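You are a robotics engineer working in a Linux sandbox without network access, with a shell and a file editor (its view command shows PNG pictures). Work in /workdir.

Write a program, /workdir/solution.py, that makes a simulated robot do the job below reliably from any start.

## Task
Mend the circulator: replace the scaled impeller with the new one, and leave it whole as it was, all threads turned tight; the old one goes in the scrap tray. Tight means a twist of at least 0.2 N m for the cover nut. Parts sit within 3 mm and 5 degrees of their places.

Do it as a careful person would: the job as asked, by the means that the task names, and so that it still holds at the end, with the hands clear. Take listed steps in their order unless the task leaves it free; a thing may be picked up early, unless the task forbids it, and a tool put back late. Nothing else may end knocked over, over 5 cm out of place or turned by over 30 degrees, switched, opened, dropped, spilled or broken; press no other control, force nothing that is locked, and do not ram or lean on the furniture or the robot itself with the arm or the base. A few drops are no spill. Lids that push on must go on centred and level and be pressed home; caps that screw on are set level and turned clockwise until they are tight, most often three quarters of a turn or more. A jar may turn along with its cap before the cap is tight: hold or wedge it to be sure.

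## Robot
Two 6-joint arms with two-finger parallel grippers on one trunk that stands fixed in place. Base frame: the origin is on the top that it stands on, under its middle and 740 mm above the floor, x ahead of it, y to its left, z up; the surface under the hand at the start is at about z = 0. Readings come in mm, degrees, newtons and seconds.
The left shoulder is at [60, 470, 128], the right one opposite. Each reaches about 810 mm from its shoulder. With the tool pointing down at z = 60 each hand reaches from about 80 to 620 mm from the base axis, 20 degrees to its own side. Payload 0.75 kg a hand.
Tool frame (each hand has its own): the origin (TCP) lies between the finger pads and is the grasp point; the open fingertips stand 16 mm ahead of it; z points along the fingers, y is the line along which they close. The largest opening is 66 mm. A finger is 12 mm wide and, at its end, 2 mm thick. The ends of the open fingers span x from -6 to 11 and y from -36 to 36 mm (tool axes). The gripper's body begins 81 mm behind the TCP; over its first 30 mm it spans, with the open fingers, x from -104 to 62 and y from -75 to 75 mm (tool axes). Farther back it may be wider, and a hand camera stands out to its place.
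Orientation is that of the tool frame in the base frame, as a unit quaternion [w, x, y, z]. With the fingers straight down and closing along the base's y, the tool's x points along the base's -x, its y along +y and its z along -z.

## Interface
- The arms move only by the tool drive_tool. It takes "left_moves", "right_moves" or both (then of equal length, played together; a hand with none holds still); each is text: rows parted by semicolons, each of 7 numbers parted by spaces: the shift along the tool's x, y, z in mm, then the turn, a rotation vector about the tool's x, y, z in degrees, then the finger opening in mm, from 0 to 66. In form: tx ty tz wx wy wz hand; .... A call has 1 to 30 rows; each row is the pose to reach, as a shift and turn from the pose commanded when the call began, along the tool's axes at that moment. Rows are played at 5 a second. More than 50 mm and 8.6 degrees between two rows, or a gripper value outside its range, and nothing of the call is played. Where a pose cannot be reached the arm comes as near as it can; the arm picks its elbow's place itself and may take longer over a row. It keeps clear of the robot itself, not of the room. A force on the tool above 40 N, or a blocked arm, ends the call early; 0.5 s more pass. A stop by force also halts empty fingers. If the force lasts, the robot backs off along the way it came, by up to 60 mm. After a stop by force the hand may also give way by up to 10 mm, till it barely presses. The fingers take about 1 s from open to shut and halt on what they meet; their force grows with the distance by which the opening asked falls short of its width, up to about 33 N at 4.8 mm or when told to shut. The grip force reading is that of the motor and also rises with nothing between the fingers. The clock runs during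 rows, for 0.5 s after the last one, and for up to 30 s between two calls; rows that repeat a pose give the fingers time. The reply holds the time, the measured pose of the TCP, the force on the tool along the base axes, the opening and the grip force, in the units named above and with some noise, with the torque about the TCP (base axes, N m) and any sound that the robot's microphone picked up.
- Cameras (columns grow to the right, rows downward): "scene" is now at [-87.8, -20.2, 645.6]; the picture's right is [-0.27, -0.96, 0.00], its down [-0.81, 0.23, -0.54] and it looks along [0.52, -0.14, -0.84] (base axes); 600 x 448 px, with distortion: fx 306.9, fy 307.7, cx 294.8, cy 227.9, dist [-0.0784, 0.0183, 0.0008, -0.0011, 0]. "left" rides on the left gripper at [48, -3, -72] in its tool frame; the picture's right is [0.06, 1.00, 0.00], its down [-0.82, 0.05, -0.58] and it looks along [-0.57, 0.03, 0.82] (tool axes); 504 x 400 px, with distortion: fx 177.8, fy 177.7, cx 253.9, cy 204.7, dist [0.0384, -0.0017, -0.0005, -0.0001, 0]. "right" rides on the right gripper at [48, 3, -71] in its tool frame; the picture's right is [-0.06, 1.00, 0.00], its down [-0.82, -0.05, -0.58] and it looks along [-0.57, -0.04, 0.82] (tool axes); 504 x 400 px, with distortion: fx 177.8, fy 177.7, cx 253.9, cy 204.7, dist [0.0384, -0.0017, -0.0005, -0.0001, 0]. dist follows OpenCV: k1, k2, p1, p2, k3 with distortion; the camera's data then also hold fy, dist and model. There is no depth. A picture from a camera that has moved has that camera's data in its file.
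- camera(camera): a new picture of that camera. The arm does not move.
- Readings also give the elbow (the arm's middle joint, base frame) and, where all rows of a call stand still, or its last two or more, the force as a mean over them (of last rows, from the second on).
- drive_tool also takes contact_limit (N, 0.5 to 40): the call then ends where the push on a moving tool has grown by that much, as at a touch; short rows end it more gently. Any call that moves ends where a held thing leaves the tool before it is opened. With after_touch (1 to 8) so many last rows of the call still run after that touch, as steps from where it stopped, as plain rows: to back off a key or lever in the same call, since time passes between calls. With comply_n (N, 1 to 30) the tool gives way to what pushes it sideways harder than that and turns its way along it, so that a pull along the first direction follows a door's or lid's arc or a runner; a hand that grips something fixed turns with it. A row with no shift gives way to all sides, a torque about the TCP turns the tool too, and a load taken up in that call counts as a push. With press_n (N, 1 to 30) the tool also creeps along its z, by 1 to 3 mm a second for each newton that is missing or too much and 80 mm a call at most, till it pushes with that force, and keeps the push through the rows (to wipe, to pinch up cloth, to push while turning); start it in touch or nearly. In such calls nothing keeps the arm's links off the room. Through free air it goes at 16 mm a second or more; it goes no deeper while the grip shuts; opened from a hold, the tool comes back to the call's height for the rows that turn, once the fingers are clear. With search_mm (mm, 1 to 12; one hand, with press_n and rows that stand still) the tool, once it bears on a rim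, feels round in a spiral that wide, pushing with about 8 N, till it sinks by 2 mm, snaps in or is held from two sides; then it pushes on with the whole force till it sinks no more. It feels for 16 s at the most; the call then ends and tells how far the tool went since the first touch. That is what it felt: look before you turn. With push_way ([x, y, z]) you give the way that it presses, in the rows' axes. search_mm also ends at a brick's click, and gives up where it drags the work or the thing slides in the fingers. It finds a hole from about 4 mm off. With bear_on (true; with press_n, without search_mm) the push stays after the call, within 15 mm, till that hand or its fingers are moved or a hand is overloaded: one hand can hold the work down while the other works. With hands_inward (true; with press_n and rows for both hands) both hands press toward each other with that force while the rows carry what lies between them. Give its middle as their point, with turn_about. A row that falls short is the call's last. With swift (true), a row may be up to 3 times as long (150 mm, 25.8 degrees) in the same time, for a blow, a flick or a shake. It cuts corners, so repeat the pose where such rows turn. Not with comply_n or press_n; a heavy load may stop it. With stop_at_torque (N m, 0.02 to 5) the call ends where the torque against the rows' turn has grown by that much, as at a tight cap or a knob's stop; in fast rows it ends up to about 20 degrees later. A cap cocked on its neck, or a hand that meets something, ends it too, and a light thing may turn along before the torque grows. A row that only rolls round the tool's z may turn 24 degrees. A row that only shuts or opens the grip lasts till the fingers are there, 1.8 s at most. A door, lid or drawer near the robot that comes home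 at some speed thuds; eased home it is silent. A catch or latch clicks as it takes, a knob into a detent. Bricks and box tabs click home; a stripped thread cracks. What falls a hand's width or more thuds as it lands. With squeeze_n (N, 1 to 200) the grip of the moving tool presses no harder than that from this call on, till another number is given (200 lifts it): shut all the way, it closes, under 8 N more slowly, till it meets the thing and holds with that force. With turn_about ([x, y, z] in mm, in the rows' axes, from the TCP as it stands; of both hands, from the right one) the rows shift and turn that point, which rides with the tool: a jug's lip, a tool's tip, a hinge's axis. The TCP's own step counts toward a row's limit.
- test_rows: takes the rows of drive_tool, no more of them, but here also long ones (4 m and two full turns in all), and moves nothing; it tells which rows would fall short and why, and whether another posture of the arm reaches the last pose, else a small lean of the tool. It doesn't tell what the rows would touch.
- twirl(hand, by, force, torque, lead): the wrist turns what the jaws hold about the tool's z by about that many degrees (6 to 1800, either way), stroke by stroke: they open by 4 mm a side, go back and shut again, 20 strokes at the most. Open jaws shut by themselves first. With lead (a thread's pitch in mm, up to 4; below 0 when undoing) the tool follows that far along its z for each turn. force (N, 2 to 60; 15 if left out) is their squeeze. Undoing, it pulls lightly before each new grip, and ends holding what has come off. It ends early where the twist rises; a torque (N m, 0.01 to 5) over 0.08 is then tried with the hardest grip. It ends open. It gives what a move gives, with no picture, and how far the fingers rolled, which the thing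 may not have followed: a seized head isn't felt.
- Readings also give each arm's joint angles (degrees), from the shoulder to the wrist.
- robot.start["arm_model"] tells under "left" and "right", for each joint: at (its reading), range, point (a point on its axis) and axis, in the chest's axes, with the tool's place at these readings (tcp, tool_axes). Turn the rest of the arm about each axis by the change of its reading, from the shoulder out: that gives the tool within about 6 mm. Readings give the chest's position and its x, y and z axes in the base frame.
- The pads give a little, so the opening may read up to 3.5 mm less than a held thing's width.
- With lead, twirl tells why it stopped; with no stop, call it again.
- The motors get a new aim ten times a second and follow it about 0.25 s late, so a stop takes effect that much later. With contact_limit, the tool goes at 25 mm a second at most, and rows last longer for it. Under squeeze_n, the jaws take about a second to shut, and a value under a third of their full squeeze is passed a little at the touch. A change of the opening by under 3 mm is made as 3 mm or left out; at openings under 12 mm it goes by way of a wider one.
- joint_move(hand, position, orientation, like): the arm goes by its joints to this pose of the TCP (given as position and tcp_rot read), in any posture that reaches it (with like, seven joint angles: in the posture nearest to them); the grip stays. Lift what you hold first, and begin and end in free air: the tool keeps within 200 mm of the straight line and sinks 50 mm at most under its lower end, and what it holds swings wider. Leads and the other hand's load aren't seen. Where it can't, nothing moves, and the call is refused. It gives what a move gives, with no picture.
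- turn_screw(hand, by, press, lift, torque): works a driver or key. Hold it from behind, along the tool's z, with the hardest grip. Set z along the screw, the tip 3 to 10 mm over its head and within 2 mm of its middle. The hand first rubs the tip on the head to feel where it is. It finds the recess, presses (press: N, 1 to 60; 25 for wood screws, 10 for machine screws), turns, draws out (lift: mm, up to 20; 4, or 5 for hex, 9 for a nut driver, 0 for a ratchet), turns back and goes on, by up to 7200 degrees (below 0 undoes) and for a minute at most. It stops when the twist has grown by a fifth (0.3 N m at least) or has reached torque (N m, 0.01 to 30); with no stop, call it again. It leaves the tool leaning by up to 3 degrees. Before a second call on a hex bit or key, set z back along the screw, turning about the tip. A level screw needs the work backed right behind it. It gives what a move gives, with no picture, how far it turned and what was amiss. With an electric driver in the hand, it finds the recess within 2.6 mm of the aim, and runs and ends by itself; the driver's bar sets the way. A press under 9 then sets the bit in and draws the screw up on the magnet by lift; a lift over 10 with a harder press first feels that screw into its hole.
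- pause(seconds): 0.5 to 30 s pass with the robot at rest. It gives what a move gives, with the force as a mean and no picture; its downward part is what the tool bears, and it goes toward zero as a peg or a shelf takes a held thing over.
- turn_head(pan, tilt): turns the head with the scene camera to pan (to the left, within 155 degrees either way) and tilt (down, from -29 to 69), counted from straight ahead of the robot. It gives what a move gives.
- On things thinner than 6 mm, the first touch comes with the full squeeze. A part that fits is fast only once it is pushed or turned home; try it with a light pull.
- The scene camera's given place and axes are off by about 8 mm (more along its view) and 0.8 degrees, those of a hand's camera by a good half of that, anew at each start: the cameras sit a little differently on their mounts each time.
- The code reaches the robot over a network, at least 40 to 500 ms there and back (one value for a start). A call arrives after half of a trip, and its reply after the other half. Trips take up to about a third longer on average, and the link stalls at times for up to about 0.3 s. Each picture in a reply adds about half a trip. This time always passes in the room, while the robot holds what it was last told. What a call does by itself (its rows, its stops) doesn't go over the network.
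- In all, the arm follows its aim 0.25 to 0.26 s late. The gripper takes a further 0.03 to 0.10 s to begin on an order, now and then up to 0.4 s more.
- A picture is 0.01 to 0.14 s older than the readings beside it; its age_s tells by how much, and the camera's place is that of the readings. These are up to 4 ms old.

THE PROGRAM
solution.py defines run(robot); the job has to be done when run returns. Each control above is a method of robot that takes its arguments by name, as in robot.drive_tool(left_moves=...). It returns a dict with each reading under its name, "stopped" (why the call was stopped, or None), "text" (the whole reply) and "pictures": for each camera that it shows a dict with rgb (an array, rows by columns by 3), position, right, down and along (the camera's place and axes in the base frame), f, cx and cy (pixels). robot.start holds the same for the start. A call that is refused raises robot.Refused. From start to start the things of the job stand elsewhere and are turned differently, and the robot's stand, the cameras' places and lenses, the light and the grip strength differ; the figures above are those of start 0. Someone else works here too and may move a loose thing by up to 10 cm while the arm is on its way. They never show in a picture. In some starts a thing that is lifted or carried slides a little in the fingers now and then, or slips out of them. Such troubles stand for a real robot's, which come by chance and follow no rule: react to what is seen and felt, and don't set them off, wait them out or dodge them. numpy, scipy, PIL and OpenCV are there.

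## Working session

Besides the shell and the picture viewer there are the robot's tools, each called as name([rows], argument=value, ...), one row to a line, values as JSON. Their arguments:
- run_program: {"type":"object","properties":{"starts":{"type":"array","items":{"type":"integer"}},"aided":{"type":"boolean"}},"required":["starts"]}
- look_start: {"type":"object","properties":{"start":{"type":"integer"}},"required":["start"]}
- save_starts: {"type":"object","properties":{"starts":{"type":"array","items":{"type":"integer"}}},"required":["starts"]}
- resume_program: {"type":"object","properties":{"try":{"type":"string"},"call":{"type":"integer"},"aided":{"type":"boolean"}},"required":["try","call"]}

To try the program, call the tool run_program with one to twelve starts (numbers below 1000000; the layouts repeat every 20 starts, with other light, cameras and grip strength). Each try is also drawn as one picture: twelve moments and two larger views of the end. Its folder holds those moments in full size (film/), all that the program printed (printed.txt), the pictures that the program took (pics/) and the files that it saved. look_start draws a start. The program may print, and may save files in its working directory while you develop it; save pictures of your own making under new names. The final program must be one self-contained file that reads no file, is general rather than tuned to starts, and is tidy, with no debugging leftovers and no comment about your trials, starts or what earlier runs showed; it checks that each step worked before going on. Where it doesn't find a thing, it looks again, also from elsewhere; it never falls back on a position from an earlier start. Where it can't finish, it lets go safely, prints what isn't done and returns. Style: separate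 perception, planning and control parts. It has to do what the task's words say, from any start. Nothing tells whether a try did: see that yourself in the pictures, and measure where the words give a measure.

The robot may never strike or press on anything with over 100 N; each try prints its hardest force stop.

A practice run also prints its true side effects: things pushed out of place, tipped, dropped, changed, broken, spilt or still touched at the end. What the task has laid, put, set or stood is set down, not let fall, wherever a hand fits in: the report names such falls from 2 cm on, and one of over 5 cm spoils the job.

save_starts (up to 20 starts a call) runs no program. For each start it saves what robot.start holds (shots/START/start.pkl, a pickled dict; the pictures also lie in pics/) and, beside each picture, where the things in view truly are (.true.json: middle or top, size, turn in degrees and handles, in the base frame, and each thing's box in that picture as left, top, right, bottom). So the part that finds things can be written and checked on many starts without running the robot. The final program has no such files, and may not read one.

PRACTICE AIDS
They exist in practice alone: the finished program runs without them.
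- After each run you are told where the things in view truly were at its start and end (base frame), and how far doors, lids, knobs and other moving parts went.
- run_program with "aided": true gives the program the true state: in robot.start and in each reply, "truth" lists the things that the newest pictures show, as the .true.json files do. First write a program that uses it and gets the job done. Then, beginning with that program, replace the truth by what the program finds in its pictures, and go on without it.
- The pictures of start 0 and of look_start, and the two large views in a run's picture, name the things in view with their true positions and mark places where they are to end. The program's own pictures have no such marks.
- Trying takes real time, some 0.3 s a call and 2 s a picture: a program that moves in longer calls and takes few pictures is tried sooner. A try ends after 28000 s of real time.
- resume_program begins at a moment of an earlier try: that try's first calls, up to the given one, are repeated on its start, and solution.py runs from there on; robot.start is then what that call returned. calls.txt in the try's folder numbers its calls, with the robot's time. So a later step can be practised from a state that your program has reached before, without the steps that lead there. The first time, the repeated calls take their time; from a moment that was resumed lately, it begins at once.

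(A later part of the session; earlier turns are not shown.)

```bash
cd /workdir/dev; cat p3_find.py p4_plan.py
```

```text
# ======================================================================================
# Perception, part 3: finding things, roughly by their colours and finely by their edges.
# ======================================================================================

def ramp(values, none, full):
    return np.clip((values - none) / (full - none), 0, 1)


class Plan:
    """A picture laid out on level planes round a point, its colours judged against the table's."""

    CELL = 3.0

    def __init__(self, view, camera, centre, half):
        self.view, self.camera = view, camera
        self.xy = np.stack(np.meshgrid(*(c + np.arange(-h, h + 1, self.CELL) for c, h in zip(centre, half)),
                                       indexing="ij"), -1)
        logs = np.log(cv2.GaussianBlur(view.rgb.astype(np.float32), (0, 0), 0.8) + 8)
        self.colour = np.dstack([logs.mean(2), logs[..., 0] - logs[..., 1], logs[..., 2] - logs[..., 1]])
        self.layers, self.table = {}, np.zeros(3, np.float32)
        colour, seen = self.layer(0)
        if seen.any():
            self.table = self.commonest(colour[seen])

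    @staticmethod
    def commonest(colours):
        counts, reds, blues = np.histogram2d(colours[:, 1], colours[:, 2], 50, ((-0.2, 0.35), (-0.5, 0.05)))
        i, j = np.unravel_index(cv2.GaussianBlur(counts, (0, 0), 1.5).argmax(), counts.shape)
        off = np.abs(colours[:, 1:] - (reds[i], blues[j])).max(1)
        return np.median(colours[off <= off.min() + 0.06], 0)

    def layer(self, z):
        if z not in self.layers:
            seen = apply(inverse(self.camera), np.dstack([self.xy, np.full(self.xy.shape[:2], z)]))
            pixels = self.view.project(seen)
            self.layers[z] = self.view.sample(self.colour, pixels), self.view.shows(pixels) & (seen[..., 2] > 20)
        return self.layers[z]

    def stuff(self, name, z):
        """How much each cell at height z looks like a stuff, from 0 to 1, and which cells are seen."""
        colour, seen = self.layer(z)
        light, red, blue = np.moveaxis(colour - self.table, -1, 0)
        cool = blue - red
        table = ramp(np.abs(cool), 0.14, 0.07) * ramp(np.abs(red), 0.1, 0.05) * ramp(light, -1.3, -0.9)
        kinds = {"table": table, "thing": 1 - table, "blue": ramp(cool, 0.55, 0.8),
                 "red": ramp(red, 0.15, 0.35) * ramp(blue, -0.12, 0.02),
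                 "grey": ramp(cool, 0.05, 0.12) * ramp(red, 0.15, 0.05),
                 "brass": ramp(blue, -0.1, -0.25) * ramp(red, 0.55, 0.4)}
        return (1 - kinds[name[4:]] if name.startswith("not ") else kinds[name]), seen

    def share(self, values, seen, points):
        """For each cell, the mean value at the points round it; unseen ones count for little."""
        cells = np.round(points / self.CELL).astype(int)
        reach = np.abs(cells).max()
        kernel = np.zeros((2 * reach + 1, 2 * reach + 1), np.float32)
        np.add.at(kernel, tuple((cells + reach).T), 1 / len(cells))
        total, weight = (cv2.filter2D(a.astype(np.float32), -1, kernel, borderType=cv2.BORDER_CONSTANT)
                         for a in (values * seen, seen))
        return np.maximum(total, 0) / (0.8 * weight + 0.2)

    def rate(self, sign, T):
        """How well one sign holds for a thing at the pose T."""
        name, z, points = sign
        values, seen = self.stuff(name, round(z + T[2, 3]))
        cells = np.round((points @ T[:2, :2].T + T[:2, 3] - self.xy[0, 0]) / self.CELL).astype(int)
        at = tuple(np.clip(cells, 0, np.array(seen.shape) - 1).T)
        return float((values * seen)[at].sum() / (seen[at].sum() + 1))

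    def spot(self, signs, yaws=(0,), taken=(), count=1):
        """The likeliest upright poses of a thing with these signs, as (score, pose), best first.
        `taken` lists (xy, radius) of places where it cannot be."""
        maps = [self.stuff(name, z) for name, z, _ in signs]
        scores = np.array([np.prod([self.share(*found, points @ rot([0, 0, yaw])[:2, :2].T)
                                    for found, (_, _, points) in zip(maps, signs)], 0) for yaw in yaws])
        best, found = scores.max(0) ** (1 / len(signs)), []
        for _ in range(count):
            for xy, radius in [*taken, *((T[:2, 3], 30) for _, T in found)]:
                best[np.linalg.norm(self.xy - xy, axis=-1) < radius] = 0
            i, j = np.unravel_index(cv2.GaussianBlur(best, (0, 0), 1).argmax(), best.shape)
            found.append((float(best[i, j]), upright((*self.xy[i, j], 0), yaws[scores[:, i, j].argmax()])))
        return found


def find_mount(view, width, given):
    """The tool's pose in the hand camera's frame, from the outline of the open fingers."""
    model = finger_model(width)
    points, tangents, _ = (a[::2] for a in model.edges(np.zeros(3)))
    trials = [shifted(given, (x, y, z)) for x in range(-12, 13, 2) for y in range(-14, 15, 2)
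              for z in range(-21, 22, 3)]
    merit = []
    for T in trials:
        pixels, normals = edge_pixels(view, T, points, tangents)
        step = view.sample(view.tone, pixels + 4 * normals) - view.sample(view.tone, pixels - 4 * normals)
        merit.append(np.minimum(np.abs(step.sum(-1)), 0.6)[view.shows(pixels)].sum())
    fits = [fit_edges(view, model, trials[i], (0, 0, 16), (6, 6, 6, 0.5, 0.5, 0.5), given,
                      reaches=(6, 4, 3, 2, 1.5)) for i in np.argsort(merit)[::-1][:6]]
    return max(fits, key=lambda fit: fit.score)


def hide_fingers(view, mount, width):
    for side in (1, -1):
        corners = finger_corners(width, side)
        corners[3] += (corners[3] - corners[2]) * 0.8
        outline = view.project(apply(mount, corners))
        rim = view.width if side > 0 else 0
        polygon = np.vstack([[rim, view.height + 400], [rim, outline[0, 1] - 3], outline,
                             [outline[3, 0], view.height + 400]])
        view.hide(polygon)


def hide_part(view, kind, T):
    view.hide(cv2.convexHull(view.project(apply(T, kind.model.points)).astype(np.float32))[:, 0])


def fit_near(view, model, prior, pivot, slack, radius, nudges=((0, 0, 0, 0),), others=(), count=3):
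    """The best fit within `radius` pixels of the prior. Each nudge is a further pose to start
    from: a rise and a rotation vector in the model's frame."""
    seeds = [prior @ turned(pose(UP * rise), turn, pivot) for rise, *turn in nudges]
    shifts = [s for T in seeds for s in best_shifts(view, model, T, pivot, radius, others, 2)]
    starts = [prior] + [T for _, T in sorted(shifts, key=lambda s: -s[0])[:count]]
    best = max((fit_edges(view, model, T, pivot, slack, prior, others) for T in starts), key=lambda fit: fit.score)
    again = fit_edges(view, model, best.T, pivot, slack, prior, others, (4, 2, 1.5, 1.5))
    return max(best, again, key=lambda fit: fit.score)


def fit_pump(view, prior, others=(), wide=False):
    """The pump's pose in the camera's frame, searched near the prior or widely round it."""
    if not wide:
        return fit_near(view, BARE_PUMP, prior, UP * 100, (5, 5, 5, 1.5, 1.5, 1.5), 12, others=others)
    nudges = [(rise, x, y, yaw) for rise in (-14, 0, 14) for yaw in (-5, 0, 5)
              for x, y in ((0, 0), (4, 0), (-4, 0), (0, 4), (0, -4))]
    return fit_near(view, BARE_PUMP, prior, UP * 100, (15, 15, 15, 4, 4, 4), 36, nudges, others, 8)


def find_pump(plan):
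    """The pose of the assembled pump from a plan of the whole table, or None."""
    found = []
    for score, rough in plan.spot(PUMP_SIGNS, range(0, 180, 30), count=2):
        seeds = [inverse(plan.camera) @ upright(rough[:3, 3], yaw) for yaw in range(0, 180, 9)]
        shifts = [s for T in seeds for s in best_shifts(plan.view, WHOLE_PUMP, T, UP * 60, 22, count=1)]
        for _, T in sorted(shifts, key=lambda s: -s[0])[:8]:
            T = plan.camera @ T
            prior = inverse(plan.camera) @ upright(apply(T, UP * 60) * (1, 1, 0), yaw_of(T))
            fit = fit_near(plan.view, WHOLE_PUMP, prior, UP * 60, (20, 20, 3, 0.5, 0.5, 10), 6)
            found.append((score * fit.score, plan.camera @ fit.T))
    score, T = max(found, key=lambda f: f[0], default=(0, None))
    if score < 0.25:
        return None
    both_ways = [upright(apply(T, UP * 60) * (1, 1, 0), yaw_of(T) + yaw) for yaw in (0, 180)]
    return max(both_ways, key=lambda T: plan.rate(OUTLET_SIGN, T))


def fit_standing(view, kind, prior, radius=12, others=()):
    """A part that stands upright near the prior, in the camera's frame."""
    shaped = len(kind.yaws) > 1
    nudges = [(0, 0, 0, yaw) for yaw in ((-6, 0, 6) if shaped else (0,))]
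    return fit_near(view, kind.model, prior, kind.pivot, (8, 8, 3, 1, 1, 10 if shaped else 0.1), radius, nudges, others)


def fit_held(view, kind, prior):
    """A part between the fingers, where it may have slid or tipped, in the camera's frame."""
    twist = 3 if len(kind.yaws) > 1 else 0.1
    fit = fit_near(view, kind.model, prior, kind.pivot, (2, 2, 1.5, 1, 1, twist), 6)
    nudges = [(rise, 0, tip, 0) for rise in (-6, -3, 0) for tip in (-12, -6, 0, 6, 12)]
    slid = fit_near(view, kind.model, prior, kind.pivot, (5, 5, 5, 6, 6, twist), 15, nudges, count=4)
    change = difference(slid.T, fit.T)
    distinct = norm(change[:3]) > 2 or norm(change[3:]) > 4
    return slid if slid.score > fit.score + (0.04 if distinct else 0.2) else fit


# ======================================================================================
# Planning: what each arm reaches, what stands in the way, where to go and to put things.
# Obstacles are columns: rows of x, y and the height of the top.
# ======================================================================================

class Trouble(Exception):
    """A step that did not work."""


class Reach:
    """Where an arm can hold its tool straight down, and at which headings."""

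    EASY, FULL, WRIST, NEAREST, ROLL = 592.0, 602.0, 213.0, 170.0, 165.0

    def __init__(self, shoulder):
        self.shoulder = shoulder

    def distance(self, xy):
        return norm(xy[:2] - self.shoulder[:2])

    def radius(self, z):
        return np.sqrt(self.EASY ** 2 - (z + self.WRIST - self.shoulder[2]) ** 2)

    def has(self, xy, z):
        return self.NEAREST < self.distance(xy) < self.radius(z)

    def ceiling(self, xy):
        return np.sqrt(max(self.FULL ** 2 - self.distance(xy) ** 2, 0)) + self.shoulder[2] - self.WRIST

    def nearest(self, xy, z):
        distance = self.distance(xy)
        scale = np.clip(distance, self.NEAREST + 40, self.radius(z)) / distance
        return self.shoulder[:2] + (xy[:2] - self.shoulder[:2]) * scale

    def heading(self, xy):
        return np.degrees(np.arctan2(xy[1] - self.shoulder[1], xy[0] - self.shoulder[0]))

    def yaws(self, xy, step=5):
        return self.heading(xy) + np.arange(-self.ROLL, self.ROLL + 1, step)

    def unwrapped(self, xy, yaw):
        return self.heading(xy) + wrap(yaw - self.heading(xy))


def hand_boxes(opening, kind=None):
    """The hand from below: rows of least x, greatest x, half y and the underside's height over the TCP."""
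    half = opening / 2
    boxes = [(-8, 12, half + 10, -17), (-16, 17, half + 19, 2), (-23, 28, half + 25, 22),
             (-31, 31, 76, 80), (-104, -30, 23, 86), (30, 62, 10, 70)]
    return np.array(boxes + ([(-kind.radius, kind.radius, kind.radius, -kind.grip)] if kind else []), float)


def columns(points, top, T=np.eye(4)):
    return np.c_[points @ T[:2, :2].T + T[:2, 3], np.full(len(points), top + T[2, 3])]


POST = np.vstack([columns(ring(20, 26, step=4), 900), columns(ring(0, 55, step=5), 20)])
PUMP_COLUMNS = np.vstack([
    columns(patch(56, 66, step=6), 8), columns(ring(0, 42, step=4), RIM_Z), columns(patch(11, 67, step=4), RIM_Z),
    columns(patch(12, 22, (-34, 0), 4), 55), columns(patch(30, 12, (50, -20), 4), RIM_Z),
    columns(mirrored(ring(0, 3, (0, STUD_Y), 3)), STUD_TOP), columns(ring(0, 3, step=3), SHAFT_TOP)])
TRAY_COLUMNS = columns(band(TRAY_HALF - 6, TRAY_HALF, 5), TRAY_RIM)


def gaps(obstacles, xy, yaw, boxes):
    """The level distance from each box to each obstacle near it, and the TCP height at which they touch."""
    obstacles = obstacles[np.abs(obstacles[:, :2] - xy[:2]).max(1) < 170]
    ahead, aside = ((obstacles[:, :2] - xy[:2]) @ rot([0, 0, yaw])[:2, :2]).T
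    least, greatest, half, underside = boxes.T[:, :, None]
    along = np.maximum(np.maximum(least + ahead, -ahead - greatest), 0)
    return np.hypot(along, np.maximum(np.abs(aside) - half, 0)), obstacles[:, 2] - underside


def clearance(obstacles, xy, z, yaw, boxes):
    gap, touch = gaps(obstacles, xy, yaw, boxes)
    return np.hypot(gap, np.maximum(z - touch, 0)).min(initial=99)


def best_yaw(obstacles, reach, xy, z, boxes, yaws=None):
    """The heading that leaves the hand most room, facing ahead where it is all the same."""
    yaws = reach.yaws(xy) if yaws is None else yaws
    return max(yaws, key=lambda yaw: min(clearance(obstacles, xy, z, yaw, boxes), 35) - 0.01 * abs(yaw))


def matched_yaws(obstacles, reach, start, goal, z, boxes):
    """Headings at which to take a part at `start` so that there is room to put it down as `goal` lies."""
    xy, yaws = start[:2, 3], reach.yaws(goal[:2, 3])
    picks = np.array([reach.unwrapped(xy, yaw + yaw_of(start) - yaw_of(goal)) for yaw in yaws])
    room = np.array([clearance(obstacles, goal[:2, 3], z, yaw, boxes) for yaw in yaws])
    room[np.abs(picks - reach.heading(xy)) > reach.ROLL] = -1
    room[np.abs(yaws - reach.heading(goal[:2, 3])) > reach.ROLL - 20] = -1
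    return picks[room >= min(room.max(), 25)]


def free_sweep(obstacles, reach, xy, z, boxes, widest=290):
    """The least and greatest heading of a long stroke that a hand can turn through."""
    yaws = reach.yaws(xy)
    room = np.array([clearance(obstacles, xy, z, yaw, boxes) for yaw in yaws])
    for margin in (30, 22, 15, 8, -1):
        ends = np.flatnonzero(np.diff(np.r_[0, room > margin, 0])).reshape(-1, 2) - (0, 1)
        low, high = max(yaws[ends], key=lambda run: run[1] - run[0], default=(0, 0))
        if high - low >= 120:
            excess = max(high - low - widest, 0) / 2
            return low + excess, high - excess


def plan_route(obstacles, reach, start, end, boxes):
    """Waypoints (x, y, z, yaw) from start to end that pass over or round the obstacles, no higher than needed."""
    share = np.linspace(0, 1, int(max(norm(end[:2] - start[:2]) / 10, abs(end[3] - start[3]) / 5)) + 3)[:, None]
    routes = []
    for margin in (20, 12, 4):
        for bulge in (0, 70, 140):
            for turning in (share, np.minimum(2 * share, 1), np.maximum(2 * share - 1, 0)):
                way = start + np.c_[share, share, share, turning] * (end - start)
                way[:, 0] += bulge * np.sin(np.pi * share[:, 0])
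                floor = np.array([touch[gap < margin].max(initial=-99) + margin
                                  for gap, touch in (gaps(obstacles, p, p[3], boxes) for p in way)])
                floor = np.max([floor, np.r_[-99, floor[:-1]], np.r_[floor[1:], -99], way[:, 2]], 0)
                way[:, 2] = np.minimum(np.maximum.accumulate(floor), np.maximum.accumulate(floor[::-1])[::-1])
                ceiling = np.array([reach.ceiling(p) for p in way])
                beyond = max((way[:, 2] - ceiling).max(), 0) + max(reach.NEAREST - min(map(reach.distance, way)), 0)
                routes.append((20 * beyond + way[:, 2].max() + 0.5 * bulge - 10 * margin, beyond, way))
        _, beyond, way = min(routes, key=lambda route: route[0])
        if beyond == 0:
            break
    if beyond > 15:
        raise Trouble("no free way for the arm")
    return np.vstack([start, way, end])


class Part:
    """A loose part. `place` is its last known pose; `where` is "pump", "table", "tray", "hand" or "lost"."""

    def __init__(self, name, kind, where, seat_y=0.0):
        self.name, self.kind, self.where, self.seat_y = name, kind, where, seat_y
        self.place, self.tight = None, kind is NUT

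    def seat(self, pump):
        return pump @ pose((0, self.seat_y, self.kind.seat))

    def columns(self):
        if self.kind is not COVER:
            return columns(ring(0, self.kind.radius, step=4), self.kind.height, self.place)
        return np.vstack([columns(ring(0, 42, step=6), 8, self.place), columns(patch(11, 67, step=5), 8, self.place),
                          columns(ring(0, 14, step=4), COVER.height, self.place)])


class Bench:
    """Where the things are, and which of the table is bare."""

    def __init__(self):
        self.nuts = [Part("cover nut", NUT, "pump", side * STUD_Y) for side in (1, -1)]
        self.cover = Part("cover", COVER, "pump")
        self.old = Part("scaled impeller", OLD_IMPELLER, "pump")
        self.new = Part("new impeller", NEW_IMPELLER, "lost")
        self.parts = [*self.nuts, self.cover, self.old, self.new]
        self.pump = self.tray = None
        self.fixed, self.spots, self.room = POST, np.zeros((0, 2)), np.zeros(0)

    def set_pump(self, pump):
        self.pump = pump
        for part in self.parts:
            if part.where == "pump":
                part.place = part.seat(pump)

    def map_table(self, plan):
        """Whatever is neither table nor a known thing is taken to rise steeply from its outline."""
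        table, seen = plan.stuff("table", 0)
        cells = np.c_[plan.xy.reshape(-1, 2), np.zeros(table.size)]
        back = inverse(self.pump)
        local = apply(back, cells)
        pump = WHOLE_PUMP.blocks(apply(back, plan.camera[:3, 3]), local, margin=14)
        pump |= (np.abs(local[:, :2]) < (68, 78)).all(1)
        loose = np.zeros(table.size, bool)
        if self.tray is not None:
            loose |= (np.abs(apply(inverse(self.tray), cells)[:, :2]) < TRAY_HALF + 30).all(1)
        if self.new.place is not None:
            loose |= np.linalg.norm(cells - self.new.place[:3, 3], axis=1) < 45
        foreign = (table < 0.25) & seen & ~(pump | loose).reshape(table.shape)
        foreign = cv2.morphologyEx(foreign.astype(np.uint8), cv2.MORPH_OPEN, np.ones((4, 4), np.uint8))
        tops = np.minimum(20 + 3 * plan.CELL * cv2.distanceTransform(foreign, cv2.DIST_L2, 3), 280)
        tops[np.linalg.norm(plan.xy, axis=-1) < 70] = 20
        self.fixed = np.vstack([POST, np.dstack([plan.xy, tops])[::3, ::3][foreign[::3, ::3] > 0]])
        bare = seen & (foreign == 0) & ~pump.reshape(table.shape)
        room = plan.CELL * cv2.distanceTransform(np.pad(bare, 1).astype(np.uint8), cv2.DIST_L2, 3)[1:-1, 1:-1]
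        self.spots, self.room = plan.xy[::5, ::5].reshape(-1, 2), room[::5, ::5].ravel()

    def obstacles(self, but=None, pump=True):
        """All that the hands keep clear of, but for one part, and if asked but for the pump."""
        found = [self.fixed]
        if pump:
            found.append(columns(PUMP_COLUMNS[:, :2], PUMP_COLUMNS[:, 2], self.pump))
        if self.tray is not None:
            found.append(columns(TRAY_COLUMNS[:, :2], TRAY_RIM, self.tray))
        for part in self.parts:
            if part is not but and (part.where in ("table", "tray") or pump and part.where == "pump"):
                found.append(part.columns())
        return np.vstack(found)

    def free_spot(self, part, reaches, near):
        """A bare place for a part, within all these reaches and as near to a point as can be."""
        kind, obstacles = part.kind, self.obstacles(but=part)
        boxes = hand_boxes(kind.opening, kind)
        order = np.argsort(np.linalg.norm(self.spots - near[:2], axis=1))
        for margin in (32, 22, 12):
            for xy in self.spots[order][self.room[order] > kind.radius + margin]:
                if self.tray is not None and self.over_tray(xy, -kind.radius):
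                    continue
                if all(reach.has(xy, kind.grip + 3 * margin) and reach.distance(xy) > 230
                       and any(clearance(obstacles, xy, kind.grip, yaw, boxes) > margin for yaw in reach.yaws(xy, 30))
                       for reach in reaches):
                    return xy
        raise Trouble(f"no free place for the {part.name}")

    def over_tray(self, xy, inset):
        return bool((np.abs((xy[:2] - self.tray[:2, 3]) @ self.tray[:2, :2]) < TRAY_HALF - inset).all())
```

```bash
cd /workdir/dev; cat p5_ctl.py dbg.py
```

```text
# ======================================================================================
# Control: the link to the robot and the moves of one hand. "True" poses are the readings
# corrected by what the hand's camera last saw of the pump.
# ======================================================================================

class Dropped(Trouble):
    """What the hand held has left the fingers."""


class Link:
    """The robot's calls, with the newest readings kept."""

    def __init__(self, robot):
        self.robot, self.readings = robot, robot.start

    def call(self, name, **arguments):
        try:
            reply = getattr(self.robot, name)(**arguments)
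        except self.robot.Refused as refusal:
            raise Trouble(f"the robot refused a call: {refusal}") from refusal
        if "left_position" in reply:
            self.readings = reply
        return reply

    def picture(self, camera):
        return View(self.call("camera", camera=camera)["pictures"][camera])


class Chain:
    """An arm's six turning joints, from the robot's own model."""

    def __init__(self, start, side):
        model = start["arm_model"][side]
        chest = pose(start["chest position"], np.array(start["chest axes"]).T)
        self.live = [i for i, (low, high) in enumerate(model["range"]) if high > low]
        self.zero = np.array(model["at"])[self.live]
        self.points = apply(chest, np.array(model["point"])[self.live])
        axes = np.array(model["axis"])[self.live] @ chest[:3, :3].T
        self.axes = axes / np.linalg.norm(axes, axis=1, keepdims=True)
        self.tcp = apply(chest, model["tcp"])

    def jacobian(self, angles):
        """The tool's shift and turn for a degree of each joint."""
        M, points, axes = np.eye(4), [], []
        for point, axis, angle in zip(self.points, self.axes, angles - self.zero):
            points.append(apply(M, point))
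            axes.append(M[:3, :3] @ axis)
            M = M @ turned(np.eye(4), axis * angle, point)
        return np.vstack([np.radians(np.cross(axes, apply(M, self.tcp) - points)).T, np.array(axes).T])


def rows_through(poses, pace, turn_pace=8.0):
    """Evenly paced poses along a chain of poses, without its first."""
    steps = [difference(b, a) for a, b in zip(poses, poses[1:])]
    ends = np.cumsum([max(norm(step[:3]) / pace, norm(step[3:]) / turn_pace, 1e-6) for step in steps])
    rows = []
    for at in np.linspace(0, ends[-1], int(np.ceil(ends[-1])) + 1)[1:]:
        i = min(np.searchsorted(ends, at), len(steps) - 1)
        step = steps[i] * np.interp(at, [ends[i - 1] if i else 0, ends[i]], [0, 1])
        rows.append(pose(poses[i][:3, 3] + step[:3], rot(step[3:]) @ poses[i][:3, :3]))
    return rows


class Hand:
    # How far, in degrees, a joint's aim may change either way before friction lets it follow.
    DEAD_BAND = np.array([0.25, 0.7, 0.4, 0.2, 0.15, 0.3])

    def __init__(self, link, side):
        self.link, self.side = link, side
        self.chain = Chain(link.robot.start, side)
        self.reach = Reach(self.chain.points[1])
        self.command, self.opening = self.read, min(self.width, 66.0)
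        self.band = np.array([-self.DEAD_BAND, self.DEAD_BAND])
        self.shift, self.twist, self.placed = np.zeros(3), np.eye(3), False
        self.mount = inverse(View(link.robot.start["pictures"][side]).pose) @ self.read
        self.load, self.hold = None, None

    def reading(self, name):
        return self.link.readings[f"{self.side}_{name}"]

    @property
    def read(self):
        w, x, y, z = self.reading("tcp_rot")
        return pose(self.reading("position"), Rotation.from_quat([x, y, z, w]).as_matrix())

    @property
    def true(self):
        read = self.read
        return pose(read[:3, 3] + self.shift, self.twist @ read[:3, :3])

    @property
    def yaw(self):
        return self.reach.unwrapped(self.true[:2, 3], yaw_of(self.true))

    @property
    def camera(self):
        return self.true @ inverse(self.mount)

    @property
    def width(self):
        return self.reading("width")

    @property
    def emptied(self):
        return self.width < self.load.kind.width - 4

    @property
    def angles(self):
        return np.array(self.reading("joint angles"))[self.chain.live]

    @property
    def lead(self):
        """How far each joint's aim lies ahead of its reading."""
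        return np.linalg.solve(self.chain.jacobian(self.angles), difference(self.command, self.read))

    def learn(self, true):
        read, true = self.read, rigid(true)
        self.shift, self.twist, self.placed = true[:3, 3] - read[:3, 3], true[:3, :3] @ read[:3, :3].T, True

    def view(self):
        view = self.link.picture(self.side)
        hide_fingers(view, self.mount, self.width)
        return view

    def play(self, poses, **options):
        """Drives through poses as the robot reads them, and tells why that stopped early, if it did."""
        for first in range(0, len(poses), 30):
            steps = [inverse(self.command) @ T for T in poses[first:first + 30]]
            rows = [" ".join(f"{v:.2f}" for v in (*T[:3, 3], *rot_vector(T[:3, :3]), self.opening)) for T in steps]
            stopped = self.link.call("drive_tool", **{f"{self.side}_moves": "; ".join(rows)}, **options)["stopped"]
            self.command = self.read if stopped else rigid(self.command @ steps[-1])
            if self.load and self.emptied:
                raise Dropped(f"the {self.load.name} slipped out of the fingers")
            if stopped:
                return stopped

    def grip(self, opening):
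        self.opening = opening
        self.play([self.command])

    def roll(self, angle, pace=23.5, **options):
        """Turns the hand about its own axis; a positive angle is clockwise from above."""
        count = int(abs(angle) / pace) + 1
        poses = [self.command @ upright((0, 0, 0), angle * i / count) for i in range(1, count + 1)]
        return self.play(poses + 2 * poses[-1:], **options)

    def go(self, path, pace=30.0):
        """Moves freely through true poses; it ends some millimetres off the last."""
        aims = [pose(T[:3, 3] - self.shift, self.twist.T @ T[:3, :3]) for T in path]
        rows = [self.command] + rows_through([self.command] + aims, pace)
        stopped = self.play(rows[1:] + rows[-1:])
        if stopped:
            raise Trouble(f"the {self.side} arm was stopped: {stopped}")
        last_move = np.linalg.solve(self.chain.jacobian(self.angles), difference(rows[-1], rows[-2]))
        middle = self.lead - np.clip(last_move / 0.5, -1, 1) * self.DEAD_BAND
        self.band = np.array([middle - self.DEAD_BAND, middle + self.DEAD_BAND])

    def steer(self, true):
        """One short step to a pose; each joint that has to move is led across its dead band."""
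        J, before, dead = self.chain.jacobian(self.angles), self.read, self.DEAD_BAND
        wanted = np.linalg.solve(J, difference(true, self.true))
        low, high = self.band
        idle = np.clip(self.lead, 0.8 * low + 0.2 * high, 0.2 * low + 0.8 * high)
        step = J @ np.where(np.abs(wanted) < 0.06, idle, wanted + np.where(wanted > 0, high, low))
        aim = pose(before[:3, 3] + step[:3], rot(step[3:]) @ before[:3, :3])
        stopped = self.play(rows_through([self.command, aim], 10) + [aim])
        if stopped:
            raise Trouble(f"the {self.side} arm was stopped: {stopped}")
        moved, lead = np.linalg.solve(J, difference(self.read, before)), self.lead
        high = np.where((moved > 0.12) & (wanted > 0), lead, np.maximum(high, lead))
        low = np.where((moved < -0.12) & (wanted < 0), lead, np.minimum(low, lead))
        low = np.where(wanted > 0, np.clip(low, high - 3 * dead, high - dead), low)
        high = np.where(wanted < 0, np.clip(high, low + dead, low + 3 * dead), high)
        self.band = np.array([low, high])

    def settle(self, true, within=0.7, steps=6):
        for _ in range(steps):
            off = difference(true, self.true)
            if norm(off[:2]) < within and abs(off[2]) < 2 * within and np.abs(off[3:]).max() < within:
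                break
            self.steer(true)

    def slide(self, true, step=4.0, push=6.0):
        """Straight up or down to a pose in short steps; False where something holds the tool back."""
        way = np.sign(true[2, 3] - self.true[2, 3])
        friction, band = 4.0, self.band
        for _ in range(40):
            before = self.true[2, 3]
            left = way * (true[2, 3] - before)
            if left < 1:
                return True
            self.steer(shifted(true, -way * UP * max(left - step, 0)))
            against = -way * self.reading("wrist_force")[2]
            if way * (self.true[2, 3] - before) > 0.6 * min(left, step):
                friction, band = max(against, 2.0), self.band
            elif against > friction + push:
                break
        self.band = band
        self.steer(self.true)
        return False




import pickle, traceback, functools
np.set_printoptions(precision=2, suppress=True, linewidth=200)
LOG=[]; OUT=[]; JOB=[]
import builtins
_tf=open('trace.txt','w')
def print(*a):
    builtins.print(*a,file=_tf,flush=True)
    if str(a[0]).startswith(('Trying','Not done','Done')): builtins.print(len(LOG),*a)
_call=Link.call
def _logged(self,name,**k):
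    r=_call(self,name,**k)
    if not LOG: LOG.append(('start',{},self.robot.start))
    LOG.append((name,k,r))
    odd=[l for l in extra_text(r) if not l.startswith(('right joints','left joints','stops so far','pictures','picture','camera'))] if name!='camera' else []
    odd=[l for l in odd if 'torque grew' not in l]
    if odd: print('  !',len(LOG)-1,r.get('time'),odd)
    return r
Link.call=_logged
def truth(r,name):
    t=r.get('truth') or []
    t=t['things'] if isinstance(t,dict) else t
    return [x for x in t if x['name']==name and 'centre' in x]
def extra_text(r):
    return [l for l in r['text'].split('\n') if l.strip() and not l.startswith(('left_','right_','chest','head','time'))]
DEPTH=[0]
def short(a):
    if isinstance(a,Hand): return a.side
    if isinstance(a,Part): return a.name+('' if a.place is None else str(a.place[:3,3].round(0)))
    if isinstance(a,np.ndarray): return str(a[:3,3].round(1))+f'@{yaw_of(a):.0f}' if a.shape==(4,4) else str(a.round(0))
    if isinstance(a,(View,Plan)): return '.'
    if isinstance(a,float): return f'{a:.1f}'
    if isinstance(a,(list,tuple)): return '('+','.join(map(short,a))+')'
    return str(a)
def trace(cls,name,enter=False):
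    f=getattr(cls,name)
    @functools.wraps(f)
    def g(self,*a,**k):
        head=' '*DEPTH[0]+f'{name} '+' '.join(map(short,a))
        if enter: print(f'[{len(LOG)} t{self.link.readings["time"]:.0f}]',head)
        DEPTH[0]+=1
        try: r=f(self,*a,**k)
        except Trouble as e:
            if not getattr(e,'told',0): print('  TROUBLE',len(LOG),head,e); e.told=1
            raise
        finally: DEPTH[0]-=1
        if not enter:
            h=self if isinstance(self,Hand) else next((x for x in a if isinstance(x,Hand)),None)
            print(f'   {len(LOG)-1}',head,'->',short(r),'' if h is None else f'at {h.true[:3,3].round(1)} {h.yaw:.0f} w{h.width} F{h.reading("wrist_force")}')
        return r
    setattr(cls,name,g)
for n in 'stage survey search unscrew take_from_pump take_from_table set_down hover_over_tray locate insert screw_on check_seated recover'.split():
    if hasattr(Job,n): trace(Job,n,True)
for n in 'travel spot sweep_for'.split(): trace(Job,n)
trace(Hand,'slide')
_view=Hand.view
def _v(self):
    v=_view(self); j=JOB[0]
    OUT.append((traceback.extract_stack()[-2].name,len(LOG)-1,self.side,self.true,self.mount,self.width,dict(pump=j.bench.pump,tray=j.bench.tray,parts=[(p.name,p.where,p.place) for p in j.bench.parts],hold=self.hold if self.load else None))); return v
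Hand.view=_v
_init=Job.__init__
def _i(self,robot): JOB.append(self); _init(self,robot)
Job.__init__=_i
def tracefit(name):
    f=globals()[name]
    def g(view,*a,**k):
        r=f(view,*a,**k); prior=next(x for x in a if isinstance(x,np.ndarray))
        d=inverse(prior)@r.T
        s=f'      {name} {len(LOG)-1} {r.score:.2f} n{r.count} d{d[:3,3].round(1)} {rot_vector(d[:3,:3]).round(1)}'
        if name=='fit_pump': s=f'      {name} {len(LOG)-1} {r.score:.2f} n{r.count} d{(apply(d,UP*120)-UP*120).round(1)} {rot_vector(d[:3,:3]).round(1)}'
        if name=='fit_held': h=inverse(JOB[0].busy.mount)@r.T; s+=f' hold {h[:3,3].round(1)} {rot_vector(FINGERS_DOWN@h[:3,:3]).round(1)}'
        print(s); return r
    globals()[name]=g
for n in 'fit_pump fit_standing fit_held find_mount'.split(): tracefit(n)
_run=run
def run(robot):
    try: _run(robot)
    finally:
        pickle.dump(LOG,open('log.pkl','wb')); pickle.dump(OUT,open('extra.pkl','wb'))
```

```bash
cd /workdir/dev; cat p6_job.py
```

```text
# ======================================================================================
# The job: looking, taking and putting parts, and the order of the steps.
# ======================================================================================

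LOOK_HEIGHT = 200.0
TABLE_MIDDLE, TABLE_HALF = (300, 0), (350, 540)
HEAD_POSES = [(0, 62), (-25, 60), (25, 60), (0, 48), (0, 69)]
LEAST_TWIST, AMPLE_TWIST = 0.24, 0.36
ATTEMPTS = 8
PROBES = [(0, 0), (0, 0), (1.3, 0), (-1.3, 0), (0, 1.3), (0, -1.3), (1.8, 1.8), (-1.8, -1.8), (1.8, -1.8), (-1.8, 1.8)]


class Job:
    def __init__(self, robot):
        self.link, self.bench = Link(robot), Bench()
        self.hands = [Hand(self.link, side) for side in ("left", "right")]
        self.busy = None
        self.scene_shift = np.zeros(3)

    # ---- moving about -------------------------------------------------------------------

    def boxes(self, hand):
        return hand_boxes(hand.width, hand.load.kind) if hand.load else hand_boxes(hand.opening)

    def travel(self, hand, xy, z, yaw=None, but=None):
        """Takes a hand to a place over whatever is in the way, after sending the other one home."""
        if self.busy not in (None, hand):
            self.go_home(self.busy)
        self.busy = hand
        obstacles, boxes = self.bench.obstacles(but), self.boxes(hand)
        yaw = best_yaw(obstacles, hand.reach, xy, z, boxes) if yaw is None else yaw
        route = plan_route(obstacles, hand.reach, np.r_[hand.true[:3, 3], hand.yaw], np.r_[xy[:2], z, yaw], boxes)
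        hand.go([pointing_down(p[:3], p[3]) for p in route[1:]], 20 if hand.load else 30)

    def home(self, hand):
        return hand.reach.shoulder[:2] * (1, 0.94) + (190, 0)

    def go_home(self, hand):
        self.travel(hand, self.home(hand), 330, 0)
        self.busy = hand if hand.load else None

    def hover_over(self, hand, xy, z=LOOK_HEIGHT):
        self.travel(hand, hand.reach.nearest(xy[:2], z), z)

    def able(self, xy, z):
        """The hands that reach a place, the nearer one first."""
        hands = sorted(self.hands, key=lambda hand: hand.reach.distance(xy))
        return [hand for hand in hands if hand.reach.has(xy, z)] or hands[:1]

    # ---- looking ------------------------------------------------------------------------

    def prepare(self):
        """Finds where each camera sits on its hand, and clears the head's view."""
        for hand in self.hands:
            first = View(self.link.robot.start["pictures"][hand.side])
            fits = [find_mount(first, hand.width, hand.mount)]
            hand.go([pointing_down((*xy, 340), 0) for xy in (hand.true[:2, 3], self.home(hand))])
            hand.grip(66)
            fits.append(find_mount(self.link.picture(hand.side), hand.width, hand.mount))
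            best = max(fits, key=lambda fit: fit.score)
            if best.score < 0.5:
                raise Trouble(f"the {hand.side} camera does not show its fingers")
            hand.mount = best.T

    def scene_plan(self, view=None):
        view = view or self.link.picture("scene")
        return Plan(view, shifted(view.pose, self.scene_shift), TABLE_MIDDLE, TABLE_HALF)

    def scene_plans(self):
        """Plans of the table from the head in each of its poses."""
        for pan, tilt in HEAD_POSES:
            self.link.call("turn_head", pan=pan, tilt=tilt)
            yield self.scene_plan()

    def survey(self):
        """Finds the pump and maps the table; a hand's look at the pump corrects the head's picture."""
        for plan in self.scene_plans():
            pump = find_pump(plan)
            if pump is not None:
                break
        else:
            raise Trouble("the circulator was not found")
        self.bench.set_pump(pump)
        self.note_loose(plan)
        self.bench.map_table(plan)
        hand = self.able(pump[:2, 3], LOOK_HEIGHT)[0]
        self.visit_pump(hand)
        self.scene_shift = -hand.shift * (1, 1, 0)
        hand.learn(shifted(hand.true, self.scene_shift))
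        self.bench.set_pump(shifted(pump, self.scene_shift))
        plan = self.scene_plan(plan.view)
        self.note_loose(plan)
        self.bench.map_table(plan)

    def spot(self, plan, part, least, radius=140):
        """A part, or the tray if the part is None, in a plan and within a radius of its last place."""
        bench = self.bench
        signs, yaws = (part.kind.signs, part.kind.yaws) if part else (TRAY_SIGNS, TRAY_YAWS)
        last = part.place if part else bench.tray
        taken = [(bench.pump[:2, 3], 45)]
        if part:
            taken += [(other.place[:2, 3], 25) for other in bench.parts
                      if other is not part and other.where in ("table", "tray")]
        for score, T in plan.spot(signs, yaws, taken, count=3):
            if score > least and last is None:
                return T
            if score > least and norm(T[:2, 3] - last[:2, 3]) < radius:
                return upright(T[:3, 3], yaw_of(last) + wrap(yaw_of(T) - yaw_of(last), 180))

    def note_loose(self, plan):
        """Updates the places of the loose things that the plan shows clearly."""
        tray = self.spot(plan, None, 0.85)
        self.bench.tray = self.bench.tray if tray is None else tray
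        for part in self.bench.parts:
            place = self.spot(plan, part, 0.85) if part.where in ("table", "lost") else None
            if place is not None:
                part.where, part.place = "table", place

    def search(self, part):
        """Looks for a part, or for the tray, from the head in its several poses."""
        if self.busy:
            self.go_home(self.busy)
        for least in (0.85, 0.7):
            for plan in self.scene_plans():
                place = self.spot(plan, part, least, 1000)
                if place is not None:
                    self.link.call("turn_head", pan=HEAD_POSES[0][0], tilt=HEAD_POSES[0][1])
                    return place
        raise Trouble(f"the {part.name if part else 'scrap tray'} was not found")

    def visit_pump(self, hand):
        """Learns where a hand truly is from a look at the pump, trying several viewpoints."""
        for offset in ((0, 0), (-25, 30), (-25, -30), (25, 0)):
            self.hover_over(hand, self.bench.pump[:2, 3] + offset)
            if self.sight_pump(hand):
                return
        raise Trouble(f"the {hand.side} camera does not make out the pump")

    def sight_load(self, hand, view):
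        """Measures how the load sits in the fingers."""
        fit = fit_held(view, hand.load.kind, hand.mount @ hand.hold)
        if fit.score > 0.45:
            hand.hold = inverse(hand.mount) @ fit.T
        return fit.score > 0.45

    def sight_pump(self, hand, view=None):
        view, back = view or hand.view(), inverse(hand.camera)
        others = [(part.kind.model, back @ part.place) for part in self.bench.parts if part.where == "pump"]
        if hand.load:
            self.sight_load(hand, view)
            others.append((hand.load.kind.model, hand.mount @ hand.hold))
        for wide in (False, True)[not hand.placed:]:
            fit = fit_pump(view, back @ self.bench.pump, others, wide)
            if fit.score > 0.62 and fit.count > 120:
                hand.learn(self.bench.pump @ inverse(fit.T) @ hand.mount)
                return True
        return False

    def sight_part(self, hand, part, view=None, radius=12):
        """Measures a part that should stand near its last place."""
        view = view or hand.view()
        fit = fit_standing(view, part.kind, inverse(hand.camera) @ part.place, radius)
        if fit.score > 0.45:
            part.place = hand.camera @ fit.T
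        return fit.score > 0.45

    def close_plan(self, hand, xy):
        view = hand.view()
        if hand.load:
            self.sight_load(hand, view)
            hide_part(view, hand.load.kind, hand.mount @ hand.hold)
        return Plan(view, hand.camera, xy[:2], (210, 210))

    def find_in_pump(self, hand, part):
        """Whether a part stands on its shaft or studs, and if so how high."""
        seat, view = part.seat(self.bench.pump), hand.view()
        if not self.sight_pump(hand, view):
            return False
        back = inverse(hand.camera)
        fit = max((fit_standing(view, part.kind, back @ shifted(seat, UP * rise), 6) for rise in (0, 6)),
                  key=lambda fit: fit.score)
        place = hand.camera @ fit.T
        if fit.score < 0.5 or norm(place[:2, 3] - seat[:2, 3]) > 3:
            return False
        part.where, part.place = "pump", place
        return True

    def locate(self, part):
        """Finds a lost part: in the pump, near where it was last, or anywhere on the table."""
        bench = self.bench
        if part.place is not None:
            xy = part.place[:2, 3]
            hand = self.busy or self.able(xy, LOOK_HEIGHT)[0]
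            hand.grip(66)
            if norm(xy - part.seat(bench.pump)[:2, 3]) < 20:
                self.hover_over(hand, xy, part.kind.pin + 50)
                if self.find_in_pump(hand, part):
                    return
            self.hover_over(hand, xy + (30, 0))
            place = self.spot(self.close_plan(hand, xy), part, 0.8)
        place = self.search(part) if part.place is None or place is None else place
        in_tray = bench.tray is not None and bench.over_tray(place[:2, 3], 10)
        part.where, part.place = ("tray", shifted(place, UP * TRAY_FLOOR)) if in_tray else ("table", place)

    # ---- taking -------------------------------------------------------------------------

    def close_on(self, hand, part):
        hand.grip(0)
        if abs(hand.width - part.kind.width) > 3.5:
            hand.grip(part.kind.opening)
            raise Trouble(f"the fingers did not close on the {part.name}")

    def take_up(self, hand, part, place):
        """Notes that the shut fingers now carry a part that stood at a place."""
        hold = inverse(hand.true) @ place
        hand.load, hand.hold, part.where = part, shifted(hold, (0, -hold[1, 3], 0)), "hand"

    def reach_into_pump(self, hand, part, yaw):
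        """Brings the open fingers round a part that sits in the pump."""
        kind = part.kind
        hand.grip(kind.opening)
        grasp = pointing_down(part.place[:3, 3] + UP * kind.grip, yaw)
        above = shifted(grasp, UP * (kind.height - kind.grip + 30))
        self.travel(hand, above[:2, 3], above[2, 3], yaw)
        if not self.sight_pump(hand):
            self.visit_pump(hand)
            self.travel(hand, above[:2, 3], above[2, 3], yaw)
        hand.settle(above, 1.5)
        if not hand.slide(grasp, 8):
            raise Trouble(f"the fingers met something over the {part.name}")
        hand.settle(grasp, 1.0, 3)

    def lift_out(self, hand, part):
        """Draws the held part straight off its shaft or studs."""
        clear = part.kind.pin + 5 - (hand.true @ hand.hold)[2, 3]
        if not hand.slide(shifted(hand.true, UP * clear), 6, 10):
            self.let_go(hand, "pump")
            raise Trouble(f"the {part.name} does not come off")

    def take_from_pump(self, hand, part):
        obstacles, xy = self.bench.obstacles(pump=False), part.place[:2, 3]
        yaw = best_yaw(obstacles, hand.reach, xy, part.kind.seat + part.kind.grip, hand_boxes(part.kind.opening))
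        self.reach_into_pump(hand, part, yaw)
        self.close_on(hand, part)
        self.take_up(hand, part, part.place)
        self.lift_out(hand, part)

    def sweep_for(self, hand, nut):
        return free_sweep(self.bench.obstacles(pump=False), hand.reach, nut.seat(self.bench.pump)[:2, 3],
                          NUT.seat + NUT.grip, hand_boxes(NUT.opening))

    def regrip(self, hand, nut, yaw):
        """Turns the open hand to a heading round the nut, and shuts it there."""
        hand.roll(hand.yaw - yaw)
        friction = abs(hand.reading("moment")[2])
        hand.settle(pointing_down(nut.place[:3, 3] + UP * NUT.grip, yaw), 1.2, 3)
        self.close_on(hand, nut)
        return friction

    def follow_thread(self, nut, angle):
        """Notes a clockwise turn of a nut on its stud; tells how many degrees it is now from its seat."""
        height = np.clip(nut.place[2, 3] - NUT.seat - THREAD_PITCH * angle / 360, 0, THREAD_LENGTH)
        nut.place = shifted(nut.seat(self.bench.pump), UP * height)
        return 360 * height / THREAD_PITCH

    def unscrew(self, hand, nut):
        """Turns a nut anticlockwise, stroke by stroke, until a light pull lifts it."""
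        low, high = self.sweep_for(hand, nut)
        self.reach_into_pump(hand, nut, low)
        nut.tight = False
        for _ in range(int(2 * THREAD_ANGLE / (high - low))):
            self.regrip(hand, nut, low)
            hand.roll(low - high)
            if self.follow_thread(nut, low - high) > THREAD_ANGLE - 70:
                hold = inverse(hand.true) @ upright(nut.place[:3, 3], hand.yaw)
                if hand.slide(shifted(hand.true, UP * 6), 4):
                    self.take_up(hand, nut, hand.true @ hold)
                    return self.lift_out(hand, nut)
            hand.grip(NUT.opening)
        raise Trouble("a cover nut does not come off")

    def take_from_table(self, hand, part):
        """Finds the part afresh on the way down; False where it now lies beyond this hand's reach."""
        kind, bench, floor = part.kind, self.bench, UP * (TRAY_FLOOR if part.where == "tray" else 0)
        hand.grip(kind.opening)
        self.hover_over(hand, part.place[:2, 3] + (20, 0))
        place = self.spot(self.close_plan(hand, part.place[:2, 3]), part, 0.7)
        if place is None:
            part.where = "lost"
            raise Trouble(f"the {part.name} is not where it was")
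        part.place, xy, yaws = shifted(place, floor), place[:2, 3], None
        if not hand.reach.has(xy, kind.grip + 20) and hand is not self.able(xy, kind.grip + 20)[0]:
            return False
        if kind is COVER:
            yaws = matched_yaws(bench.obstacles(part, pump=False), hand.reach, place, part.seat(bench.pump),
                                kind.seat + kind.grip, hand_boxes(kind.opening))
        yaw = best_yaw(bench.obstacles(part), hand.reach, xy, kind.grip, self.boxes(hand), yaws)
        self.travel(hand, xy, kind.height + 37, yaw)
        if not self.sight_part(hand, part, radius=20):
            raise Trouble(f"the {part.name} is not seen standing under the fingers")
        grasp = pointing_down(part.place[:3, 3] + UP * kind.grip, yaw)
        hand.settle(shifted(grasp, UP * (hand.true[2, 3] - grasp[2, 3])), 2.0, 3)
        if not hand.slide(grasp, 8):
            raise Trouble(f"the fingers met something over the {part.name}")
        hand.settle(grasp, 1.0, 3)
        self.close_on(hand, part)
        self.take_up(hand, part, part.place)
        hand.slide(shifted(hand.true, UP * 14), 8, 10)
        return True

    # ---- putting ------------------------------------------------------------------------

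    def let_go(self, hand, where):
        part, hand.load = hand.load, None
        part.where, part.place = where, hand.true @ hand.hold
        hand.grip(part.kind.opening)

    def draw_back(self, hand, part):
        hand.slide(shifted(hand.true, UP * (part.place[2, 3] + part.kind.height + 30 - hand.true[2, 3])), 10, 10)

    def carrying(self, hand, position, yaw):
        """The hand's pose, at about this heading, that holds its load upright at a position."""
        return upright(position, yaw + yaw_of(pose(rotation=FINGERS_DOWN) @ hand.hold)) @ inverse(hand.hold)

    def set_down(self, hand, xy, z, where):
        """Lowers the load until the surface at about z bears it, and lets go."""
        part = hand.load
        boxes = hand_boxes(part.kind.opening, part.kind)
        yaw = best_yaw(self.bench.obstacles(), hand.reach, xy, z + part.kind.grip, boxes)
        self.travel(hand, xy, z + part.kind.grip + 24, yaw)
        self.sight_load(hand, hand.view())
        hand.slide(self.carrying(hand, (*xy, z - 14), yaw))
        if (hand.true @ hand.hold)[2, 3] > z + 9:
            raise Trouble(f"something lies where the {part.name} was to be set down")
        self.let_go(hand, where)
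        self.draw_back(hand, part)
        if not self.sight_part(hand, part):
            part.where = "lost"
            raise Trouble(f"the {part.name} is not seen standing where it was set down")

    def park(self, hand, hands, near):
        self.note_loose(self.scene_plan())
        self.set_down(hand, self.bench.free_spot(hand.load, [h.reach for h in hands], near), 0, "table")

    def hover_over_tray(self, hand):
        """Finds the tray afresh under the hand; False where it now lies beyond this hand's reach."""
        bench = self.bench
        for _ in range(4):
            last = bench.tray[:2, 3]
            if hand not in self.able(last, 60):
                return False
            self.hover_over(hand, last, 160)
            tray = self.spot(self.close_plan(hand, last), None, 0.72)
            bench.tray = self.search(None) if tray is None else tray
            if norm(bench.tray[:2, 3] - last) < 20:
                return True
        raise Trouble("the scrap tray's place is not clear")

    def insert(self, hand):
        """Lowers the load over its shaft or studs, feeling round where it catches on a tip."""
        part, bench = hand.load, self.bench
        kind, seat = part.kind, part.seat(bench.pump)
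        yaws = hand.reach.yaws(seat[:2, 3])
        if kind is COVER:
            askew = yaw_of(seat) - yaw_of(pose(rotation=FINGERS_DOWN) @ hand.hold)
            both = [hand.reach.unwrapped(seat[:2, 3], askew + half_turn) for half_turn in (0, 180)]
            yaws = [yaw for yaw in both if yaws[0] - 3 < yaw < yaws[-1] + 3][:1]
        yaw = best_yaw(bench.obstacles(pump=False), hand.reach, seat[:2, 3], kind.seat + kind.grip,
                       self.boxes(hand), yaws)
        rests = kind.seat + (THREAD_LENGTH if kind is NUT else 0)

        def aim(offset, z):
            position = (*(seat[:2, 3] + offset), z)
            if kind is COVER:
                heading = yaw_of(hand.true @ hand.hold)
                return upright(position, heading + wrap(yaw_of(seat) - heading, 180)) @ inverse(hand.hold)
            return self.carrying(hand, position, yaw)

        self.travel(hand, seat[:2, 3], kind.pin + kind.grip + 18, yaw)
        for offset in PROBES:
            for z in (kind.pin + 10, kind.pin + 4):
                if not self.sight_pump(hand):
                    raise Trouble("the pump is not seen under the hand")
                hand.settle(aim(offset, z), 1.5 if z > kind.pin + 5 else 0.5)
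            hand.slide(aim(offset, rests - 8), 3.5)
            if (hand.true @ hand.hold)[2, 3] < rests + 3:
                self.let_go(hand, "pump")
                part.place = shifted(seat, UP * (rests - kind.seat))
                return
            hand.slide(aim(offset, kind.pin + 8), 6, 10)
        raise Trouble(f"the {part.name} does not go on")

    def screw_on(self, hand, nut):
        """Turns a nut on its stud clockwise, stroke by stroke and slowly near its seat, until it is tight."""
        low, high = self.sweep_for(hand, nut)
        for _ in range(int(2 * THREAD_ANGLE / (high - low))):
            self.regrip(hand, nut, high)
            quick = min(self.follow_thread(nut, 0) - 60, high - low)
            stopped = quick > 20 and hand.roll(quick, stop_at_torque=0.2)
            if not stopped and hand.yaw - low > 10:
                stopped = hand.roll(hand.yaw - low, 8, stop_at_torque=0.15)
            self.follow_thread(nut, high - hand.yaw)
            print('stroke',high-hand.yaw,bool(stopped),hand.reading('moment'),hand.true[:3,3],hand.reading('grip_force'),[x['yaw'] for x in truth(self.link.readings,'cover nut')]) #DBG
            hand.grip(NUT.opening)
            if stopped and self.tighten(hand, nut, high):
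                return
        raise Trouble("a cover nut does not get tight")

    def tighten(self, hand, nut, yaw):
        """Turns a nut on in small steps and measures the twist; the fingers open while it is on."""
        friction, twists = self.regrip(hand, nut, yaw), [0.0]
        while len(twists) < 25 and twists[-1] < AMPLE_TWIST and sum(t > LEAST_TWIST for t in twists) < 4:
            hand.roll(2.5)
            twists.append(hand.reading("moment")[2] - friction)
            print('twist',round(friction,2),round(twists[-1],2),round(hand.yaw,1),hand.true[:3,3],[x['yaw'] for x in truth(self.link.readings,'cover nut')]) #DBG
        hand.grip(NUT.opening)
        nut.tight = max(twists[-4:]) > LEAST_TWIST
        return nut.tight

    def check_seated(self, hand, part):
        """Measures from above that a part sits in its place."""
        seat = part.seat(self.bench.pump)
        if not self.find_in_pump(hand, part):
            part.where = "lost"
            raise Trouble(f"the {part.name} is not seen in the pump")
        off = difference(part.place, seat)
        if norm(off[:2]) > 2.5 or abs(off[2]) > 2.5 or norm(off[3:5]) > 4:
            raise Trouble(f"the {part.name} does not sit in its place")
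        part.place = seat

    # ---- the steps ----------------------------------------------------------------------

    def take(self, hand, part):
        if not hand.placed:
            self.visit_pump(hand)
        if part.where != "pump":
            self.take_from_table(hand, part)
        elif part.kind is NUT:
            self.unscrew(hand, part)
        else:
            self.take_from_pump(hand, part)

    def stage(self, part, goal):
        """Takes a part to its goal and tells whether it is there. Where no arm reaches both the part
        and its goal, it is set down between them for the other arm."""
        bench, kind = self.bench, part.kind
        if part.where == "lost":
            self.locate(part)
        if goal == "tray" and bench.tray is None:
            bench.tray = self.search(None)
        if part.where == goal != "pump":
            return True
        target = (bench.tray if goal == "tray" else part.seat(bench.pump))[:2, 3]
        putters = self.able(target, 60 if goal == "tray" else kind.pin + kind.grip + 18)
        if part.where == goal and kind is NUT and not part.tight:
            hand = putters[0]
            self.reach_into_pump(hand, part, self.sweep_for(hand, part)[1])
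        else:
            if part.where != "hand":
                height = kind.pin + kind.grip + 10 if part.where == "pump" else kind.grip + 35
                takers = self.able(part.place[:2, 3], height)
                self.take(next((hand for hand in putters if hand in takers), takers[0]), part)
            hand = self.busy
            if not hand.load:
                return False
            if goal == "table" or hand not in putters:
                here = hand.true[:2, 3]
                self.park(hand, [hand, putters[0]], here if goal == "table" else (here + target) / 2)
                return goal == "table"
            if goal == "tray":
                if self.hover_over_tray(hand):
                    self.set_down(hand, bench.tray[:2, 3], TRAY_FLOOR, "tray")
                return part.where == "tray"
            self.insert(hand)
        if kind is NUT:
            self.screw_on(hand, part)
        self.draw_back(hand, part)
        self.check_seated(hand, part)
        return True

    def recover(self):
        """Frees the working hand after a step that went wrong: empty fingers open, and it rises."""
        hand = self.busy
        if hand is None:
            return
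        if hand.load and hand.emptied:
            self.let_go(hand, "lost")
        if not hand.load:
            hand.grip(max(hand.opening, min(hand.width + 16, 66)))
        height = min(hand.true[2, 3] + 40, max(hand.reach.ceiling(hand.true[:2, 3]), hand.true[2, 3]))
        hand.slide(shifted(hand.true, UP * (height - hand.true[2, 3])), 10, 10)

    def bring(self, part, goal):
        for _ in range(ATTEMPTS):
            try:
                if self.stage(part, goal):
                    return
            except Trouble as trouble:
                print(f"Trying again: {trouble}.")
                self.recover()
        raise Trouble(f"the {part.name} did not get to the {goal}")

    def mend(self):
        bench = self.bench
        self.prepare()
        self.survey()
        nuts = sorted(bench.nuts, key=lambda nut: self.able(nut.place[:2, 3], 160)[0] is not self.busy)
        for part, goal in [(nuts[0], "table"), (nuts[1], "table"), (bench.cover, "table"), (bench.old, "tray"),
                           (bench.new, "pump"), (bench.cover, "pump"), (nuts[0], "pump"), (nuts[1], "pump")]:
            self.bring(part, goal)
        self.go_home(self.busy)


def run(robot):
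    try:
        Job(robot).mend()
    except Trouble as trouble:
        print(f"Not done: {trouble}.")
```

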